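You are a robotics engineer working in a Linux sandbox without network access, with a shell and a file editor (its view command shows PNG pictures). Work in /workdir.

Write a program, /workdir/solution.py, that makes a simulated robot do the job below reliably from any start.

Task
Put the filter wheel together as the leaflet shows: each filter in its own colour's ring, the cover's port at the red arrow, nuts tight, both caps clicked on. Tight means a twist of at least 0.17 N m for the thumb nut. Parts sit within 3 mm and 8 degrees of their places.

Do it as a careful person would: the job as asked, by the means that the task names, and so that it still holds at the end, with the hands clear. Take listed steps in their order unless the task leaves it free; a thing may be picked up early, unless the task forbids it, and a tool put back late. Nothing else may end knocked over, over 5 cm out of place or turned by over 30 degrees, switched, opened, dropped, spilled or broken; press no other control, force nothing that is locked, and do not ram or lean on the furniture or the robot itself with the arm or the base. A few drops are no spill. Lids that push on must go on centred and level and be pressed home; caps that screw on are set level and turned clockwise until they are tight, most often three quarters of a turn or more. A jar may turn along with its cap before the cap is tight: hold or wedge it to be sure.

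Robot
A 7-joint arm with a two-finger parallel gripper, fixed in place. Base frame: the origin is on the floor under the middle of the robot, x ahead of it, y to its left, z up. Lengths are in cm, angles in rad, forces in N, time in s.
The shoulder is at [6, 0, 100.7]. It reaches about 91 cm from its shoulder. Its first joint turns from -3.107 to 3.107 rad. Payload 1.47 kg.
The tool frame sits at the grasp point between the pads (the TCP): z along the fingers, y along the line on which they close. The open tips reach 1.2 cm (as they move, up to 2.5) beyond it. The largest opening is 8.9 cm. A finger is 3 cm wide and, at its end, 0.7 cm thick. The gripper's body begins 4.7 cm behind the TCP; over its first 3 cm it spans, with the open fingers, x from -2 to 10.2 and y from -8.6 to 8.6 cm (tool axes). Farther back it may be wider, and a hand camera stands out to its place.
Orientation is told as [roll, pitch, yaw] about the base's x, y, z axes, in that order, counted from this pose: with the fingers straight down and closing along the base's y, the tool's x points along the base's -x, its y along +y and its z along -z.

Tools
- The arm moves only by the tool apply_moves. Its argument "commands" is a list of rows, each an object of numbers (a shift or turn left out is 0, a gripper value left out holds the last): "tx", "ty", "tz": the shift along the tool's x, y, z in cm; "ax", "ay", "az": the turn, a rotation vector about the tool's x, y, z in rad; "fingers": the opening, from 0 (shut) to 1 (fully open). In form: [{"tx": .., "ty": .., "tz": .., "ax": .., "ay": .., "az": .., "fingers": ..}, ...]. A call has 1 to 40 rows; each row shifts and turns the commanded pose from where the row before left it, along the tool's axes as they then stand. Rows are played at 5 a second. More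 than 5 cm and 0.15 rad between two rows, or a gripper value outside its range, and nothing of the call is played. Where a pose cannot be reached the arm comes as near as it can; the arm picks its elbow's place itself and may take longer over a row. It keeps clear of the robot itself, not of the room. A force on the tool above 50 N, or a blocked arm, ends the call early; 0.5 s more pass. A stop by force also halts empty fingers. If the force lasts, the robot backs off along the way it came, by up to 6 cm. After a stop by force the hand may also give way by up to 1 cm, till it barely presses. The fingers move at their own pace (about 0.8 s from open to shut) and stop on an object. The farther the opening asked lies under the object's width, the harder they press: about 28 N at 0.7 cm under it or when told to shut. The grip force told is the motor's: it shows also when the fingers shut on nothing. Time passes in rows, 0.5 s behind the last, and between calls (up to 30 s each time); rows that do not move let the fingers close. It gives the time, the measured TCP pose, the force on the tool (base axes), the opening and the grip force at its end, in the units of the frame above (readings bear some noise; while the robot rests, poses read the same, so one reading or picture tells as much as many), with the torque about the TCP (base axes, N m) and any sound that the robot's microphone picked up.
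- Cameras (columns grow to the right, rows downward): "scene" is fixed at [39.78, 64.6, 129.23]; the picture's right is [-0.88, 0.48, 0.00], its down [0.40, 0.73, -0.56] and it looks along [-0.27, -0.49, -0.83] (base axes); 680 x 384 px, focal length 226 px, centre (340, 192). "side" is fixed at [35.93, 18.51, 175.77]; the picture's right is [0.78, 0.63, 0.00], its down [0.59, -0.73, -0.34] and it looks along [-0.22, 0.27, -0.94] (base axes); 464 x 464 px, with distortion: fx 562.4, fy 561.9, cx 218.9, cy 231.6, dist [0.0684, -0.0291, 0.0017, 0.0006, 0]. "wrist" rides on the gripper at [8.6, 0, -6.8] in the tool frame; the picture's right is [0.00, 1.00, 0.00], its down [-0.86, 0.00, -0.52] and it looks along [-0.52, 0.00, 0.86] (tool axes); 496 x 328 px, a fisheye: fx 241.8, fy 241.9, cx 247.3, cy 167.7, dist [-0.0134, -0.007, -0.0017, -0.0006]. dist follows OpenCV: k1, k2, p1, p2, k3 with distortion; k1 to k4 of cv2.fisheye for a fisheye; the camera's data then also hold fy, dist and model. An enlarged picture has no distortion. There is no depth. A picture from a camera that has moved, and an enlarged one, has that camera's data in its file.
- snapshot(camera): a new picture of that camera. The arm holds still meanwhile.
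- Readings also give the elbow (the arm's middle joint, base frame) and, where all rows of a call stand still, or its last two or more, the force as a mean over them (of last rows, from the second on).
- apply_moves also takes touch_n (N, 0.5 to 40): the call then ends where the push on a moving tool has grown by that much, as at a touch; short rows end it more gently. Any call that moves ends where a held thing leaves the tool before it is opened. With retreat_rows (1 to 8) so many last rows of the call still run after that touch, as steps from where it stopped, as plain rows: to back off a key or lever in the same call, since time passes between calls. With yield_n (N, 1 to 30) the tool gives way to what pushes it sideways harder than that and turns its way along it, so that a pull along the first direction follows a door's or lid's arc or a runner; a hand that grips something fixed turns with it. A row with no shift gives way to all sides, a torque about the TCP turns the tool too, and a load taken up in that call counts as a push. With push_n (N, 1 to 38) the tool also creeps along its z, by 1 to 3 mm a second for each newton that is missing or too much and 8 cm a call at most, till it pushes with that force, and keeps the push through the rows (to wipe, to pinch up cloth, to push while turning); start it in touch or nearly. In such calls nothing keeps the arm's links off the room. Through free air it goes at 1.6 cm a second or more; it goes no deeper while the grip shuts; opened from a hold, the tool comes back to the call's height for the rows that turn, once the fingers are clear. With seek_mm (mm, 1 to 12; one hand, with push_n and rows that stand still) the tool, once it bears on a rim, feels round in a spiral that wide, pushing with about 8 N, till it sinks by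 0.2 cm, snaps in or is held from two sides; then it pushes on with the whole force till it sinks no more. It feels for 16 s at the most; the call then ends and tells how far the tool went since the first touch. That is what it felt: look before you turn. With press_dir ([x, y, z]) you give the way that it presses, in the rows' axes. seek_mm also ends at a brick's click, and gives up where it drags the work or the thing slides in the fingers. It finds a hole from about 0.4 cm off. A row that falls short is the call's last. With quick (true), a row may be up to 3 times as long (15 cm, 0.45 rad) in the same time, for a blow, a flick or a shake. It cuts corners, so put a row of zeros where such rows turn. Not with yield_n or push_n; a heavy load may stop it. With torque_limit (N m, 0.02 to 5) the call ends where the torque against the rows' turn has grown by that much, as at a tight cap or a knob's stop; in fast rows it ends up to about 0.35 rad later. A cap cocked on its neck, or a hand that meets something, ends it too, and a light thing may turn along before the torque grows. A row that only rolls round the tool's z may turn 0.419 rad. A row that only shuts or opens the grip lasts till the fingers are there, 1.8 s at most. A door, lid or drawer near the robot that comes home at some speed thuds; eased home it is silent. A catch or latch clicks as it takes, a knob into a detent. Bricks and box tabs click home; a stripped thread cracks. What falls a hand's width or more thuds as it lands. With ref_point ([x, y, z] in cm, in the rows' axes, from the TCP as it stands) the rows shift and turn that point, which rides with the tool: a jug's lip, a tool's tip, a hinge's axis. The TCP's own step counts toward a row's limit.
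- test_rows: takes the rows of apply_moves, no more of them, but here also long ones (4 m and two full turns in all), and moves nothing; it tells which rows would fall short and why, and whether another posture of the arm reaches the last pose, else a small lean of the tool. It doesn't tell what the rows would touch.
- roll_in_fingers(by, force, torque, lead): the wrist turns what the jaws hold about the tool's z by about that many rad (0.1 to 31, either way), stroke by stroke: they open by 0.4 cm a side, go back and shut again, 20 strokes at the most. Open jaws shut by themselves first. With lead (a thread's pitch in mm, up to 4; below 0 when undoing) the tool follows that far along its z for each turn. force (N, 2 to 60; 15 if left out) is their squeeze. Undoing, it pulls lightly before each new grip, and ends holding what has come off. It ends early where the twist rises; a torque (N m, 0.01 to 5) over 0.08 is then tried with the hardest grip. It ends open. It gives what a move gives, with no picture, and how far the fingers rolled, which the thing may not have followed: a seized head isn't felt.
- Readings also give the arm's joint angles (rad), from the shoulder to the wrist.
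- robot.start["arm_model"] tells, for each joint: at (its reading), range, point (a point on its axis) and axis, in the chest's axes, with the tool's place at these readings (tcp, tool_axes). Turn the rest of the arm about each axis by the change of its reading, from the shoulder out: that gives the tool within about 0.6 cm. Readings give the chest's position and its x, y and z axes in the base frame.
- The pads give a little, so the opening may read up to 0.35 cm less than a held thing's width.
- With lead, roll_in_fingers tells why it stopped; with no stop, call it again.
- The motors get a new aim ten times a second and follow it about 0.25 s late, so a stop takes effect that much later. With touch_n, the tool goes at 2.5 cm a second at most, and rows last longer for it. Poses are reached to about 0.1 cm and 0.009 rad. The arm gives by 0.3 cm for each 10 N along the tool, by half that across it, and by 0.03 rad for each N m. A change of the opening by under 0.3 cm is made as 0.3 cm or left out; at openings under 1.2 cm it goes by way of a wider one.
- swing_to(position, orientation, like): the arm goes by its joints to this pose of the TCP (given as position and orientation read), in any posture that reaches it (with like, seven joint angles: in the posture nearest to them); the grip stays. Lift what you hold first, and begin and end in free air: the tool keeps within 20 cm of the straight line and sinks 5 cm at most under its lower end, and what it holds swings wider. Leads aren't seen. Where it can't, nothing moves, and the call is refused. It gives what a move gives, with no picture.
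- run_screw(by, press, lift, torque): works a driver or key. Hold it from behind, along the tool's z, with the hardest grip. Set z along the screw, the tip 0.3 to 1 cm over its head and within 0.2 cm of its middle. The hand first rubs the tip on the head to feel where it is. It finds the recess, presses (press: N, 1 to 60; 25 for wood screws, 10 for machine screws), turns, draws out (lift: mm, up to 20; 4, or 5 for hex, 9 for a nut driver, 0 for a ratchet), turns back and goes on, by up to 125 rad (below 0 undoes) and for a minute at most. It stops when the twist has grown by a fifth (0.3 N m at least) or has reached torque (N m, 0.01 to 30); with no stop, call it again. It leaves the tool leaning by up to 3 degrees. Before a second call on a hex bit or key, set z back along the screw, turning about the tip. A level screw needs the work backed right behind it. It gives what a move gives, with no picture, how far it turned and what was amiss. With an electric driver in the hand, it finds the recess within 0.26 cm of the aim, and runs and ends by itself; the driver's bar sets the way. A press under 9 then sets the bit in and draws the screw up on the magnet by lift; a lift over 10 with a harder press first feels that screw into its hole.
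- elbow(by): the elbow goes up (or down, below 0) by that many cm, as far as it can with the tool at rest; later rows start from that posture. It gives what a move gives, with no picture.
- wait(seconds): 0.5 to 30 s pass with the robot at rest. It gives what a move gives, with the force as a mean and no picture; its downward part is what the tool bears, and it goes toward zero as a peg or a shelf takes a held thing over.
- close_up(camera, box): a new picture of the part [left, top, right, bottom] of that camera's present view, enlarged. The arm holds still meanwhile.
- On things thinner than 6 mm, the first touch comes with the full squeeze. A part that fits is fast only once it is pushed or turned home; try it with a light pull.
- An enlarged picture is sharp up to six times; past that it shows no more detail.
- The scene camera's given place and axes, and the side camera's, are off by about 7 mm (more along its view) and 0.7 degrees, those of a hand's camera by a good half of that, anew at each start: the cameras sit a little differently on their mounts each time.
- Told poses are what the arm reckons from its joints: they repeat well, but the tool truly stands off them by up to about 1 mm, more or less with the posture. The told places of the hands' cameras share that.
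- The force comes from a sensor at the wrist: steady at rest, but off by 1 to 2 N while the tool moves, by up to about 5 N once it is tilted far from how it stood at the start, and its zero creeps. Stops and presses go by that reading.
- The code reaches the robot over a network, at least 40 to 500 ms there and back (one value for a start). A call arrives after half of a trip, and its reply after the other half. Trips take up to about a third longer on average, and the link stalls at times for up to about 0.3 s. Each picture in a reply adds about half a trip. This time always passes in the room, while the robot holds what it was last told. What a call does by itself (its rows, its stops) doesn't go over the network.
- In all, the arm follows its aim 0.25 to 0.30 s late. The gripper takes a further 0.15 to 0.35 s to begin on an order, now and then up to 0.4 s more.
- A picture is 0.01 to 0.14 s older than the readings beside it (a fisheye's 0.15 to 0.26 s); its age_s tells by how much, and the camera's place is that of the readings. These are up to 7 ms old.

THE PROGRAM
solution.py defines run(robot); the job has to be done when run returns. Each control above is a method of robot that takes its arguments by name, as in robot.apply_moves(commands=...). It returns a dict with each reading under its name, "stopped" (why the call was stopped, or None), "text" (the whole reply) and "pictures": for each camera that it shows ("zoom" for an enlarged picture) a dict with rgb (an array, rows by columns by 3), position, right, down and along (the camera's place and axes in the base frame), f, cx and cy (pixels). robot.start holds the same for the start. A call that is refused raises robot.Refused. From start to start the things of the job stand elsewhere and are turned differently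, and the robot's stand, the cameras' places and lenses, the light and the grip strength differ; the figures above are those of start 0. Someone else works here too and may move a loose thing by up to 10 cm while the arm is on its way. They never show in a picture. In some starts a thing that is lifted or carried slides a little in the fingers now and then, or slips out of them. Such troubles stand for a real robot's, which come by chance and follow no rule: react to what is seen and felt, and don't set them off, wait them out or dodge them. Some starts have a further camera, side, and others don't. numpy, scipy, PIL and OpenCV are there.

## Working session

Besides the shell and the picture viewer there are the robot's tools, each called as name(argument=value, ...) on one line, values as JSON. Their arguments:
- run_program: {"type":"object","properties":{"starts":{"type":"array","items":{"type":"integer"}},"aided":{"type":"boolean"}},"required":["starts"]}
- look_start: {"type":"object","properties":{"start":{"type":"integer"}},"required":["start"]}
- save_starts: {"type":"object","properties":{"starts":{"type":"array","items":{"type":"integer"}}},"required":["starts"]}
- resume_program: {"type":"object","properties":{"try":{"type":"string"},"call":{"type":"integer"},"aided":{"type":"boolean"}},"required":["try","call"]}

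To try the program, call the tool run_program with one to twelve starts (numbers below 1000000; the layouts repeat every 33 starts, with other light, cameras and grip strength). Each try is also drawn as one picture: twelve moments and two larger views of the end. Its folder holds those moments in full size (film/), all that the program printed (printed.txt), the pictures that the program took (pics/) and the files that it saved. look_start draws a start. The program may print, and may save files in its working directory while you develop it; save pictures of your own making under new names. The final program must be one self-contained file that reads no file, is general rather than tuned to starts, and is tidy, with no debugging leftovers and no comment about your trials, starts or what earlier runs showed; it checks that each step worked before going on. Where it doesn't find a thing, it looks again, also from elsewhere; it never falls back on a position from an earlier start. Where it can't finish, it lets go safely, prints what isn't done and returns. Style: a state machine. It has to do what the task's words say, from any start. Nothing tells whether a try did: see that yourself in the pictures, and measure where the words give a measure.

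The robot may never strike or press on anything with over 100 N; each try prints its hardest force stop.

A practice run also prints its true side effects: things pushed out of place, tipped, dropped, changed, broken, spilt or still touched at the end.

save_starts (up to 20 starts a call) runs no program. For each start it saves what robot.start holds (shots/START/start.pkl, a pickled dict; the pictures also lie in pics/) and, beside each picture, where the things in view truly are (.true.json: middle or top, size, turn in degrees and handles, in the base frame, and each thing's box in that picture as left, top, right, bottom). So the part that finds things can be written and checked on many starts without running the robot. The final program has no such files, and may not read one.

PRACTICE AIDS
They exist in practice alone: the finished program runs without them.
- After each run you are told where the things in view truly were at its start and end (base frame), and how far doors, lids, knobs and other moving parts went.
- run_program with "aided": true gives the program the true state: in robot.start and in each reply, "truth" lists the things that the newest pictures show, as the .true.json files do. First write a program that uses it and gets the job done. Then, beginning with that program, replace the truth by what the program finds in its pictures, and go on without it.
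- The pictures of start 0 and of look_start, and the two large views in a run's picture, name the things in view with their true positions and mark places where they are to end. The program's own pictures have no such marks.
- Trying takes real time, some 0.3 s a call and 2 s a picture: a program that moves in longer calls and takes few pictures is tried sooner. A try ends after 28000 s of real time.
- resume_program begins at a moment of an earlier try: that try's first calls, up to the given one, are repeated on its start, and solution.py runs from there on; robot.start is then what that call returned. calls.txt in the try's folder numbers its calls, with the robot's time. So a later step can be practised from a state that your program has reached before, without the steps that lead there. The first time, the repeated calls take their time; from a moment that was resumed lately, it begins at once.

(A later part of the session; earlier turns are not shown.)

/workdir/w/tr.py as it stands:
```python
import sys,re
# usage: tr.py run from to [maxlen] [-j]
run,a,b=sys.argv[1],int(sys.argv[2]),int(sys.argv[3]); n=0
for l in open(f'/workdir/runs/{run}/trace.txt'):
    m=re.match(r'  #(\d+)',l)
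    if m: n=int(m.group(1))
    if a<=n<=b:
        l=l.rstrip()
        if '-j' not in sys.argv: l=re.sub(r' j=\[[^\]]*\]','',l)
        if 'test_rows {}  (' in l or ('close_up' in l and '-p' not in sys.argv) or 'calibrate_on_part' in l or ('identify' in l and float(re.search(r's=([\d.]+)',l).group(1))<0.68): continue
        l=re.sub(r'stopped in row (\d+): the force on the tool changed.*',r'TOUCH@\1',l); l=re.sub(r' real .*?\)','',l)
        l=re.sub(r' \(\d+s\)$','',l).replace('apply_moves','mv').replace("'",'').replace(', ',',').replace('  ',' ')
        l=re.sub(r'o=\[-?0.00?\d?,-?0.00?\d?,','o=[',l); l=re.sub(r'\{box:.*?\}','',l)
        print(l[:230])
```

```bash
cd /workdir; for s in 2 21; do echo ---- $s; n=$(grep -m1 -o "APPROACH @[0-9]*" runs/020_start$s/trace.txt | grep -o "[0-9]*$"); python3 w/tr.py 020_start$s $n 200 | grep -v "^   *examine\|fit_any_way" | cut -c1-150 | grep -v "mv\[.*t=.*/0\.[0-9] $"; done
```

```text
---- 2
== APPROACH @53 [shaft cap]
   confirm SHAFT_CAP s=1.00 n=83 p=[29.52 39.44 74.13] yaw=0.0 tilt=0.000
== GRASP @55 [shaft cap]
   confirm SHAFT_CAP s=1.00 n=85 p=[29.55 39.47 74.12] yaw=0.0 tilt=0.000
 #59 mv[2] t=111.9 p=[30.11,39.67,76.86] o=[-0.004,-0.103,-2.787] F=[0.04,0.41,0.4] w=1.97/21.0 
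 #60 mv[4] {touch_n: 7.0} t=113.3 p=[30.11,39.66,77.83] o=[-0.004,-0.103,-2.787] F=[0.1,0.2,0.0] w=1.97/22.6 
== TURN_OVER @60 [shaft cap] hold=[-0.31 0.  2.79] [-0.14 0.02 -2.78]
  tip 2 lean of grip -0.10300078844308493
 #62 mv[27] t=122.2 p=[39.06,45.82,78.92] o=[-0.007,1.262,-0.588] F=[0.3,0.2,-0.2] w=1.97/22.0 
 #63 mv[14] {touch_n: 4.0} t=124.9 p=[39.05,45.82,76.67] o=[-0.007,1.258,-0.59] F=[0.3,0.0,0.2] w=1.97/21.6 [TOUCH@10
== RECOVER @65 [shaft cap]
== APPROACH @66 [shaft cap]
== SEARCH @66 [shaft cap]
 #69 snapshot {} 
   <genexpr> SHAFT_CAP s=0.76 n=85 p=[37.58 46.97 74.71] yaw=7.3 tilt=0.333
   <genexpr> SHAFT_CAP s=0.85 n=127 p=[37.15 46.82 75.02] yaw=49.0 tilt=1.490
   <genexpr> SHAFT_CAP s=0.67 n=86 p=[37.19 46.41 75.09] yaw=-27.3 tilt=1.539
   <genexpr> SHAFT_CAP s=0.75 n=83 p=[37.32 46.57 74.59] yaw=-16.5 tilt=0.353
   <genexpr> SHAFT_CAP s=0.67 n=86 p=[37.68 47.2 74.73] yaw=-13.8 tilt=0.837
   <genexpr> SHAFT_CAP s=0.63 n=123 p=[37.13 47.14 75.02] yaw=2.9 tilt=1.605
   <genexpr> SHAFT_CAP s=0.67 n=85 p=[37.76 46.31 74.73] yaw=17.2 tilt=0.758
   <genexpr> SHAFT_CAP s=0.68 n=85 p=[37.28 46.51 74.74] yaw=-3.3 tilt=0.831
   <genexpr> SHAFT_CAP s=0.72 n=123 p=[37.79 47.51 75.09] yaw=-28.9 tilt=1.595
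   <genexpr> SHAFT_CAP s=0.88 n=86 p=[38.1 46.17 75.04] yaw=58.6 tilt=1.597
   <genexpr> SHAFT_CAP s=0.77 n=123 p=[37.1 46.86 75.06] yaw=55.4 tilt=1.565
   <genexpr> SHAFT_CAP s=0.88 n=86 p=[38.1 46.17 75.03] yaw=58.6 tilt=1.597
   <genexpr> SHAFT_CAP s=0.55 n=209 p=[37.08 47.03 75.28] yaw=-55.2 tilt=1.568
   <genexpr> SHAFT_CAP s=0.54 n=246 p=[37.61 47.02 75.15] yaw=-36.8 tilt=1.582
   <genexpr> SHAFT_CAP s=0.56 n=246 p=[37.53 47.48 75.11] yaw=0.1 tilt=1.553
   <genexpr> SHAFT_CAP s=0.58 n=209 p=[38.12 47.22 75.24] yaw=-52.5 tilt=1.550
   <genexpr> SHAFT_CAP s=0.70 n=172 p=[37.23 46.5 75.44] yaw=-38.1 tilt=1.598
   <genexpr> SHAFT_CAP s=0.61 n=246 p=[37.58 47.15 75.13] yaw=-4.2 tilt=1.581
   <genexpr> SHAFT_CAP s=0.73 n=248 p=[37.97 47.52 75.32] yaw=-32.7 tilt=1.516
   <genexpr> SHAFT_CAP s=0.69 n=210 p=[38.04 46.24 75.03] yaw=59.3 tilt=1.602
   <genexpr> SHAFT_CAP s=0.69 n=209 p=[38.04 46.25 75.04] yaw=59.7 tilt=1.603
   <genexpr> SHAFT_CAP s=0.86 n=209 p=[37.08 46.9 75.11] yaw=56.5 tilt=1.582
   <genexpr> SHAFT_CAP s=0.67 n=209 p=[37.99 46.27 75.09] yaw=55.2 tilt=1.568
   <genexpr> SHAFT_CAP s=0.87 n=209 p=[37.08 46.9 75.09] yaw=56.0 tilt=1.575
== APPROACH @76 [shaft cap]
   confirm SHAFT_CAP s=0.79 n=123 p=[37.07 46.94 75.11] yaw=56.3 tilt=1.575
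   confirm SHAFT_CAP s=0.79 n=123 p=[37.07 46.94 75.11] yaw=56.3 tilt=1.575
== GRASP @78 [shaft cap]
   confirm SHAFT_CAP s=0.89 n=122 p=[37.07 46.93 75.1 ] yaw=56.3 tilt=1.575
 #82 mv[2] t=188.5 p=[36.49,47.35,77.07] o=[0.0,-0.251,-0.593] F=[-0.1,0.08,0.54] w=2.01/22.6 
 #83 mv[4] {touch_n: 7.0} t=189.9 p=[36.5,47.41,78.06] o=[0.0,-0.251,-0.593] F=[-0.2,0.2,-0.1] w=2.01/23.0 
== TURN_OVER @83 [shaft cap] hold=[-0.2  0.  2.09] [-0.45 1.78 -0.34]
  tip 1 lean of grip -1.826300383344912
 #85 mv[12] t=194.6 p=[39.36,46.37,79.11] o=[0.009,1.265,-0.585] F=[-0.2,0.1,-0.1] w=2.01/23.3 
 #86 mv[15] {touch_n: 4.0} t=197.4 p=[39.37,46.41,76.69] o=[0.004,1.26,-0.59] F=[0.3,0.5,1.1] w=2.01/23.3 [TOUCH@12
== RECOVER @88 [shaft cap]
== APPROACH @89 [shaft cap]
== SEARCH @89 [shaft cap]
 #92 snapshot {} 
   <genexpr> SHAFT_CAP s=0.73 n=85 p=[37.79 47.64 74.35] yaw=-1.5 tilt=0.424
   <genexpr> SHAFT_CAP s=0.56 n=84 p=[37.29 47.78 74.51] yaw=10.0 tilt=0.373
   <genexpr> SHAFT_CAP s=0.60 n=84 p=[37.6 46.91 74.64] yaw=-1.0 tilt=0.702
   <genexpr> SHAFT_CAP s=0.60 n=123 p=[37.36 48.34 75.09] yaw=31.8 tilt=1.540
   <genexpr> SHAFT_CAP s=0.63 n=86 p=[36.85 47.36 75.02] yaw=-62.7 tilt=1.586
   <genexpr> SHAFT_CAP s=0.71 n=84 p=[37.73 47.17 74.69] yaw=6.5 tilt=0.739
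   <genexpr> SHAFT_CAP s=1.00 n=81 p=[37.82 47.43 74.35] yaw=-3.4 tilt=0.007
   <genexpr> SHAFT_CAP s=0.99 n=81 p=[37.82 47.43 74.36] yaw=-3.7 tilt=0.007
   <genexpr> SHAFT_CAP s=1.00 n=82 p=[37.82 47.43 74.36] yaw=-2.8 tilt=0.007
   <genexpr> SHAFT_CAP s=0.96 n=122 p=[37.83 47.45 75.48] yaw=1.4 tilt=3.130
   <genexpr> SHAFT_CAP s=0.95 n=122 p=[37.83 47.45 75.48] yaw=-1.4 tilt=3.127
   <genexpr> SHAFT_CAP s=0.95 n=122 p=[37.83 47.45 75.48] yaw=-0.4 tilt=3.129
   <genexpr> SHAFT_CAP s=0.58 n=168 p=[38.41 47.42 74. ] yaw=-23.5 tilt=0.409
   <genexpr> SHAFT_CAP s=0.61 n=170 p=[37.32 47.69 74.25] yaw=2.6 tilt=0.837
   <genexpr> SHAFT_CAP s=0.62 n=139 p=[37.3 47.28 74.05] yaw=42.0 tilt=0.381
   <genexpr> SHAFT_CAP s=0.64 n=149 p=[37.62 47.44 74.33] yaw=24.9 tilt=0.293
   <genexpr> SHAFT_CAP s=0.65 n=140 p=[37.99 47.32 74.32] yaw=0.6 tilt=0.277
   <genexpr> SHAFT_CAP s=0.63 n=133 p=[38.04 47.24 74.46] yaw=29.9 tilt=0.349
   <genexpr> SHAFT_CAP s=0.62 n=170 p=[37.86 47.69 74.38] yaw=-5.8 tilt=0.401
   <genexpr> SHAFT_CAP s=0.63 n=244 p=[38.1 47.57 75.97] yaw=-8.9 tilt=3.067
   <genexpr> SHAFT_CAP s=0.70 n=133 p=[37.6 47.28 74.35] yaw=6.9 tilt=0.365
   <genexpr> SHAFT_CAP s=0.67 n=169 p=[38.06 47.53 74.43] yaw=-8.1 tilt=0.382
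   <genexpr> SHAFT_CAP s=0.95 n=166 p=[37.82 47.42 74.17] yaw=-4.6 tilt=0.004
   <genexpr> SHAFT_CAP s=0.92 n=245 p=[37.82 47.42 75.26] yaw=-8.5 tilt=3.134
== APPROACH @99 [shaft cap]
   confirm SHAFT_CAP s=0.92 n=122 p=[37.85 47.44 75.32] yaw=-8.6 tilt=3.134
== GRASP @102 [shaft cap]
   confirm SHAFT_CAP s=0.82 n=122 p=[37.83 47.42 75.27] yaw=-8.7 tilt=3.134
   confirm SHAFT_CAP s=0.82 n=122 p=[37.83 47.42 75.27] yaw=-8.7 tilt=3.134
 #106 mv[2] t=273.7 p=[38.25,47.91,76.96] o=[-0.005,-0.094,-2.309] F=[0.0,0.28,0.31] w=2.01/22.2 
 #107 mv[4] {touch_n: 7.0} t=275.1 p=[38.22,47.91,78.01] o=[-0.005,-0.094,-2.309] F=[0.1,0.3,0.3] w=2.01/21.6 
== TURN_OVER @107 [shaft cap] hold=[-0.48 -0.  1.74] [ 1.45 -2.7 -0.06]
  tip 0 lean of grip 3.0547014372638435
 #109 mv[23] t=283.2 p=[41.4,45.0,78.86] o=[0.012,1.269,-0.627] F=[0.3,0.1,0.5] w=2.01/21.7 
 #110 mv[14] {touch_n: 4.0} t=285.9 p=[41.4,45.07,76.72] o=[0.007,1.264,-0.633] F=[0.1,0.4,0.9] w=2.01/21.9 [TOUCH@10
== RECOVER @112 [shaft cap]
== APPROACH @113 [shaft cap]
== SEARCH @113 [shaft cap]
 #116 snapshot {} 
   <genexpr> SHAFT_CAP s=0.63 n=123 p=[40.26 46.69 75. ] yaw=-56.0 tilt=1.571
   <genexpr> SHAFT_CAP s=0.71 n=86 p=[40.64 46.44 74.65] yaw=14.9 tilt=0.810
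   <genexpr> SHAFT_CAP s=0.64 n=124 p=[40.73 46.56 75. ] yaw=-63.3 tilt=1.598
   <genexpr> SHAFT_CAP s=0.72 n=86 p=[39.51 45.85 75.09] yaw=-36.5 tilt=1.586
   <genexpr> SHAFT_CAP s=0.69 n=86 p=[40.28 47.11 74.67] yaw=-3.6 tilt=0.811
   <genexpr> SHAFT_CAP s=0.63 n=125 p=[39.44 46.75 75.06] yaw=60.9 tilt=1.580
   <genexpr> SHAFT_CAP s=0.67 n=123 p=[40.16 46.83 75.03] yaw=-32.3 tilt=1.602
   <genexpr> SHAFT_CAP s=0.96 n=103 p=[40.77 45.99 75.17] yaw=60.8 tilt=1.596
   <genexpr> SHAFT_CAP s=0.78 n=102 p=[39.7 46.35 75.09] yaw=55.3 tilt=1.542
   <genexpr> SHAFT_CAP s=0.96 n=103 p=[40.77 45.99 75.17] yaw=60.9 tilt=1.596
   <genexpr> SHAFT_CAP s=0.85 n=102 p=[39.91 46.69 75.05] yaw=56.4 tilt=1.547
   <genexpr> SHAFT_CAP s=0.95 n=102 p=[39.71 46.59 74.97] yaw=55.9 tilt=1.546
   <genexpr> SHAFT_CAP s=0.57 n=209 p=[40.67 46.99 75.01] yaw=-52.8 tilt=1.546
   <genexpr> SHAFT_CAP s=0.58 n=247 p=[40.14 46.73 74.9 ] yaw=-35.0 tilt=1.589
   <genexpr> SHAFT_CAP s=0.52 n=247 p=[40.44 46.8 75.01] yaw=-26.4 tilt=1.571
   <genexpr> SHAFT_CAP s=0.57 n=172 p=[40.51 46.56 74.38] yaw=-5.1 tilt=0.795
   <genexpr> SHAFT_CAP s=0.57 n=246 p=[40.25 46.91 75.13] yaw=-2.5 tilt=1.595
   <genexpr> SHAFT_CAP s=0.60 n=210 p=[40.71 46.55 75.08] yaw=-63.1 tilt=1.582
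   <genexpr> SHAFT_CAP s=0.76 n=209 p=[39.76 46.61 75.17] yaw=62.5 tilt=1.620
   <genexpr> SHAFT_CAP s=0.79 n=209 p=[39.79 46.57 75.07] yaw=61.3 tilt=1.606
   <genexpr> SHAFT_CAP s=0.78 n=209 p=[39.79 46.57 75.07] yaw=61.2 tilt=1.605
   <genexpr> SHAFT_CAP s=0.96 n=209 p=[40.73 45.98 75.06] yaw=55.6 tilt=1.547
   <genexpr> SHAFT_CAP s=0.96 n=209 p=[40.73 45.98 75.06] yaw=55.6 tilt=1.547
   <genexpr> SHAFT_CAP s=0.97 n=209 p=[40.73 45.98 75.06] yaw=55.6 tilt=1.547
== APPROACH @123 [shaft cap]
   confirm SHAFT_CAP s=1.00 n=86 p=[40.69 46.03 75.06] yaw=55.6 tilt=1.547
== GRASP @126 [shaft cap]
   confirm SHAFT_CAP s=1.00 n=83 p=[40.71 46.02 75.06] yaw=55.5 tilt=1.547
 #130 mv[2] t=348.5 p=[39.2,47.03,77.11] o=[-0.002,-0.252,-0.562] F=[-0.11,0.7,0.34] w=2.01/22.9 
 #131 mv[4] {touch_n: 7.0} t=349.9 p=[39.2,47.01,78.1] o=[-0.002,-0.252,-0.562] F=[-0.2,0.4,0.3] w=2.01/22.9 
== TURN_OVER @131 [shaft cap] hold=[-1.25 0.  2.44] [ 0.34 -1.26 -0.45]
  tip 0 lean of grip 1.2952965985002962
 #133 mv[13] t=355.0 p=[41.22,45.35,79.35] o=[0.009,1.264,-0.616] F=[0.2,0.8,0.2] w=2.01/23.1 
 #134 mv[15] {touch_n: 4.0} t=357.9 p=[41.19,45.38,76.66] o=[0.003,1.257,-0.623] F=[0.2,0.1,1.2] w=2.01/22.8 [TOUCH@12
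== RECOVER @136 [shaft cap]
== APPROACH @137 [shaft cap]
== SEARCH @137 [shaft cap]
 #140 snapshot {} 
   <genexpr> SHAFT_CAP s=0.70 n=84 p=[39.51 46.83 74.52] yaw=-5.6 tilt=0.200
   <genexpr> SHAFT_CAP s=0.59 n=85 p=[39.34 46.65 74.56] yaw=17.1 tilt=0.279
   <genexpr> SHAFT_CAP s=0.70 n=82 p=[39.58 46.67 74.62] yaw=-16.9 tilt=0.254
   <genexpr> SHAFT_CAP s=0.56 n=84 p=[39.18 46.5 74.65] yaw=7.6 tilt=0.401
   <genexpr> SHAFT_CAP s=0.65 n=85 p=[39.28 46.52 74.68] yaw=8.9 tilt=0.753
   <genexpr> SHAFT_CAP s=0.70 n=84 p=[39.34 46.97 74.58] yaw=1.0 tilt=0.232
   <genexpr> SHAFT_CAP s=0.82 n=62 p=[39.4 46.43 74.57] yaw=41.6 tilt=0.401
   <genexpr> SHAFT_CAP s=0.64 n=84 p=[38.95 46.87 74.55] yaw=7.1 tilt=0.342
   <genexpr> SHAFT_CAP s=0.79 n=61 p=[39.28 46.59 74.63] yaw=-3.6 tilt=0.107
   <genexpr> SHAFT_CAP s=0.76 n=122 p=[39.36 46.76 75.35] yaw=-7.0 tilt=3.134
   <genexpr> SHAFT_CAP s=1.00 n=81 p=[39.36 46.75 74.26] yaw=-2.2 tilt=0.008
   <genexpr> SHAFT_CAP s=0.76 n=122 p=[39.36 46.77 75.38] yaw=10.3 tilt=3.134
   <genexpr> SHAFT_CAP s=0.68 n=132 p=[39.52 46.54 74.27] yaw=-13.9 tilt=0.372
   <genexpr> SHAFT_CAP s=0.65 n=168 p=[39.49 46.81 74.29] yaw=-5.1 tilt=0.200
   <genexpr> SHAFT_CAP s=0.62 n=142 p=[39.47 46.54 74.27] yaw=22.9 tilt=0.286
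   <genexpr> SHAFT_CAP s=0.72 n=144 p=[39.22 46.63 74.16] yaw=-2.1 tilt=0.225
   <genexpr> SHAFT_CAP s=0.98 n=166 p=[39.37 46.74 74.12] yaw=1.3 tilt=0.006
   <genexpr> SHAFT_CAP s=0.72 n=168 p=[39.23 46.9 74.26] yaw=-2.8 tilt=0.283
   <genexpr> SHAFT_CAP s=0.74 n=169 p=[39.32 46.91 74.28] yaw=5.8 tilt=0.212
   <genexpr> SHAFT_CAP s=0.60 n=170 p=[39.58 46.44 74.36] yaw=11.8 tilt=0.834
   <genexpr> SHAFT_CAP s=0.99 n=165 p=[39.36 46.74 74.1 ] yaw=5.2 tilt=0.004
   <genexpr> SHAFT_CAP s=0.99 n=166 p=[39.36 46.74 74.1 ] yaw=-5.6 tilt=0.005
   <genexpr> SHAFT_CAP s=0.78 n=244 p=[39.36 46.74 75.2 ] yaw=4.8 tilt=3.139
   <genexpr> SHAFT_CAP s=0.99 n=166 p=[39.36 46.74 74.1 ] yaw=1.0 tilt=0.004
== APPROACH @147 [shaft cap]
UPRIGHT AGAIN shaft cap
== RETIRE @147 []
END real 665s calls 149
---- 21
== APPROACH @58 [filter 6]
   confirm FILTER s=1.00 n=123 p=[46.6 33.66 74.07] yaw=0.0 tilt=0.000
== GRASP @60 [filter 6]
   confirm FILTER s=1.00 n=125 p=[46.56 33.67 74.08] yaw=0.0 tilt=0.000
 #64 mv[2] t=124.7 p=[46.98,33.7,77.01] o=[0.0,-0.251,-3.142] F=[0.15,0.13,-0.02] w=2.79/25.9 
 #65 mv[4] {touch_n: 7.0} t=126.2 p=[46.99,33.68,77.93] o=[0.0,-0.251,-3.14] F=[0.0,0.0,-0.2] w=2.79/24.9 
== TURN_OVER @65 [filter 6] hold=[ 0.32 -0.  2.94] [0.39 0.  3.12]
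  tip 2 lean of grip -0.25099998116469896
 #67 mv[28] t=135.3 p=[48.13,31.73,78.96] o=[0.011,1.266,-0.873] F=[0.4,0.1,-0.5] w=2.79/25.3 
 #68 mv[15] {touch_n: 4.0} t=138.2 p=[48.12,31.8,76.66] o=[0.0,1.253,-0.878] F=[0.5,-0.2,0.5] w=2.79/25.7 [TOUCH@11
== RECOVER @70 [filter 6]
== APPROACH @71 [filter 6]
== SEARCH @71 [filter 6]
 #74 snapshot {} 
   <genexpr> FILTER s=0.72 n=126 p=[45.78 32.99 75.04] yaw=-61.9 tilt=1.605
   <genexpr> FILTER s=0.69 n=126 p=[47.61 32.84 75.12] yaw=37.7 tilt=1.574
   <genexpr> FILTER s=0.64 n=125 p=[47.1 33.55 74.32] yaw=-5.0 tilt=0.409
   <genexpr> FILTER s=0.65 n=124 p=[46.55 33.39 74.5 ] yaw=-14.2 tilt=0.766
   <genexpr> FILTER s=0.67 n=126 p=[46.9 33.09 75.08] yaw=1.6 tilt=1.591
   <genexpr> FILTER s=0.60 n=124 p=[47.5 32.87 74.45] yaw=4.2 tilt=0.774
   <genexpr> FILTER s=0.67 n=102 p=[46.71 33.64 74.36] yaw=1.5 tilt=0.357
   <genexpr> FILTER s=0.63 n=124 p=[47.  33.52 74.38] yaw=1.3 tilt=0.406
   <genexpr> FILTER s=0.92 n=133 p=[46.55 33.83 75.28] yaw=38.2 tilt=1.546
   <genexpr> FILTER s=0.92 n=133 p=[46.55 33.83 75.26] yaw=38.1 tilt=1.545
   <genexpr> FILTER s=0.93 n=126 p=[47.4 32.71 75.12] yaw=38.6 tilt=1.568
   <genexpr> FILTER s=0.90 n=126 p=[47.36 32.62 74.85] yaw=37.3 tilt=1.563
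   <genexpr> FILTER s=0.60 n=251 p=[47.29 33.52 75.08] yaw=6.3 tilt=0.812
   <genexpr> FILTER s=0.59 n=251 p=[47.54 33.64 74.4 ] yaw=-10.7 tilt=0.810
   <genexpr> FILTER s=0.60 n=273 p=[47.58 33.71 75.3 ] yaw=-58.9 tilt=1.569
   <genexpr> FILTER s=0.58 n=242 p=[46.88 33.34 74.69] yaw=-13.0 tilt=0.407
   <genexpr> FILTER s=0.61 n=247 p=[46.47 33.52 74.91] yaw=5.5 tilt=0.796
   <genexpr> FILTER s=0.62 n=212 p=[46.94 33.08 74.46] yaw=-2.1 tilt=0.464
   <genexpr> FILTER s=0.56 n=247 p=[46.33 33.05 75.35] yaw=-60.8 tilt=1.566
   <genexpr> FILTER s=0.94 n=256 p=[46.59 33.88 75.51] yaw=39.1 tilt=1.578
   <genexpr> FILTER s=0.61 n=212 p=[46.72 33.55 74.77] yaw=-4.3 tilt=0.403
   <genexpr> FILTER s=0.57 n=247 p=[46.77 33.58 74.74] yaw=-7.5 tilt=0.435
   <genexpr> FILTER s=0.91 n=256 p=[46.59 33.89 75.53] yaw=38.5 tilt=1.569
   <genexpr> FILTER s=0.99 n=257 p=[47.44 32.83 75.48] yaw=38.4 tilt=1.560
== APPROACH @81 [filter 6]
   confirm FILTER s=0.87 n=131 p=[47.4 32.86 75.45] yaw=38.4 tilt=1.560
== GRASP @83 [filter 6]
   confirm FILTER s=0.96 n=129 p=[47.4 32.87 75.51] yaw=38.4 tilt=1.560
 #87 mv[2] t=203.6 p=[47.72,32.42,77.17] o=[0.004,-0.298,2.25] F=[0.06,-0.03,-0.16] w=2.73/24.7 
 #88 mv[4] {touch_n: 7.0} t=205.1 p=[47.69,32.49,78.13] o=[0.002,-0.298,2.25] F=[0.1,0.4,-0.4] w=2.73/25.2 
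== TURN_OVER @88 [filter 6] hold=[-0.04 0.  1.75] [1.86 1.04 1.4 ]
  tip 1 lean of grip -1.8577303731197923
 #90 mv[35] t=217.0 p=[48.16,31.91,79.17] o=[-0.002,1.266,-0.89] F=[0.4,0.2,-0.6] w=2.73/25.2 
 #91 mv[15] {touch_n: 4.0} t=219.9 p=[48.18,31.95,76.75] o=[-0.001,1.26,-0.892] F=[0.2,0.4,0.1] w=2.73/25.2 [TOUCH@11
== RECOVER @93 [filter 6]
== APPROACH @94 [filter 6]
== SEARCH @94 [filter 6]
 #97 snapshot {} 
   <genexpr> FILTER s=0.53 n=126 p=[46.91 33.19 75.04] yaw=-59.1 tilt=1.559
   <genexpr> FILTER s=0.49 n=149 p=[46.25 33.95 74.88] yaw=60.2 tilt=1.568
   <genexpr> FILTER s=0.67 n=103 p=[47.19 33.89 74.45] yaw=-1.8 tilt=0.023
   <genexpr> FILTER s=0.57 n=121 p=[46.55 33.47 74.46] yaw=-17.7 tilt=0.401
   <genexpr> FILTER s=0.61 n=103 p=[47.56 33.26 74.39] yaw=11.7 tilt=0.379
   <genexpr> FILTER s=0.52 n=147 p=[48.19 33.19 74.79] yaw=61.6 tilt=1.556
   <genexpr> FILTER s=0.76 n=103 p=[46.94 33.11 74.51] yaw=-15.4 tilt=0.485
   <genexpr> FILTER s=0.63 n=125 p=[47.51 33.67 74.36] yaw=2.1 tilt=0.391
   <genexpr> FILTER s=0.89 n=101 p=[46.76 32.86 74.4 ] yaw=-26.0 tilt=0.466
   <genexpr> FILTER s=0.61 n=120 p=[46.77 33.56 74.35] yaw=-2.2 tilt=0.060
   <genexpr> FILTER s=0.69 n=124 p=[47.06 34.1 74.31] yaw=13.8 tilt=0.414
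   <genexpr> FILTER s=0.69 n=124 p=[46.57 33.65 74.33] yaw=2.6 tilt=0.399
   <genexpr> FILTER s=0.51 n=244 p=[47.18 33.24 74.28] yaw=-8.2 tilt=0.012
   <genexpr> FILTER s=0.56 n=211 p=[46.75 32.81 74.23] yaw=8.4 tilt=0.356
   <genexpr> FILTER s=0.60 n=243 p=[46.92 32.58 74.28] yaw=-10.0 tilt=0.472
   <genexpr> FILTER s=0.59 n=242 p=[46.97 33.09 74.2 ] yaw=-5.4 tilt=0.208
   <genexpr> FILTER s=0.60 n=211 p=[46.67 33.41 74.25] yaw=-9.8 tilt=0.354
   <genexpr> FILTER s=0.55 n=222 p=[46.43 33.2 74.18] yaw=24.5 tilt=0.387
   <genexpr> FILTER s=0.57 n=220 p=[47.32 32.83 74.24] yaw=10.0 tilt=0.393
   <genexpr> FILTER s=0.61 n=211 p=[46.6 33.04 74.19] yaw=0.3 tilt=0.333
   <genexpr> FILTER s=0.56 n=260 p=[46.97 33.49 75.86] yaw=-7.5 tilt=3.110
   <genexpr> FILTER s=0.65 n=212 p=[47.41 32.98 74.22] yaw=-12.2 tilt=0.341
   <genexpr> FILTER s=0.70 n=244 p=[47.04 33.42 74.36] yaw=0.6 tilt=0.016
   <genexpr> FILTER s=0.91 n=245 p=[47.07 33.36 74.12] yaw=4.9 tilt=0.040
== APPROACH @104 [filter 6]
UPRIGHT AGAIN filter
== RETIRE @104 []
END real 453s calls 106
```

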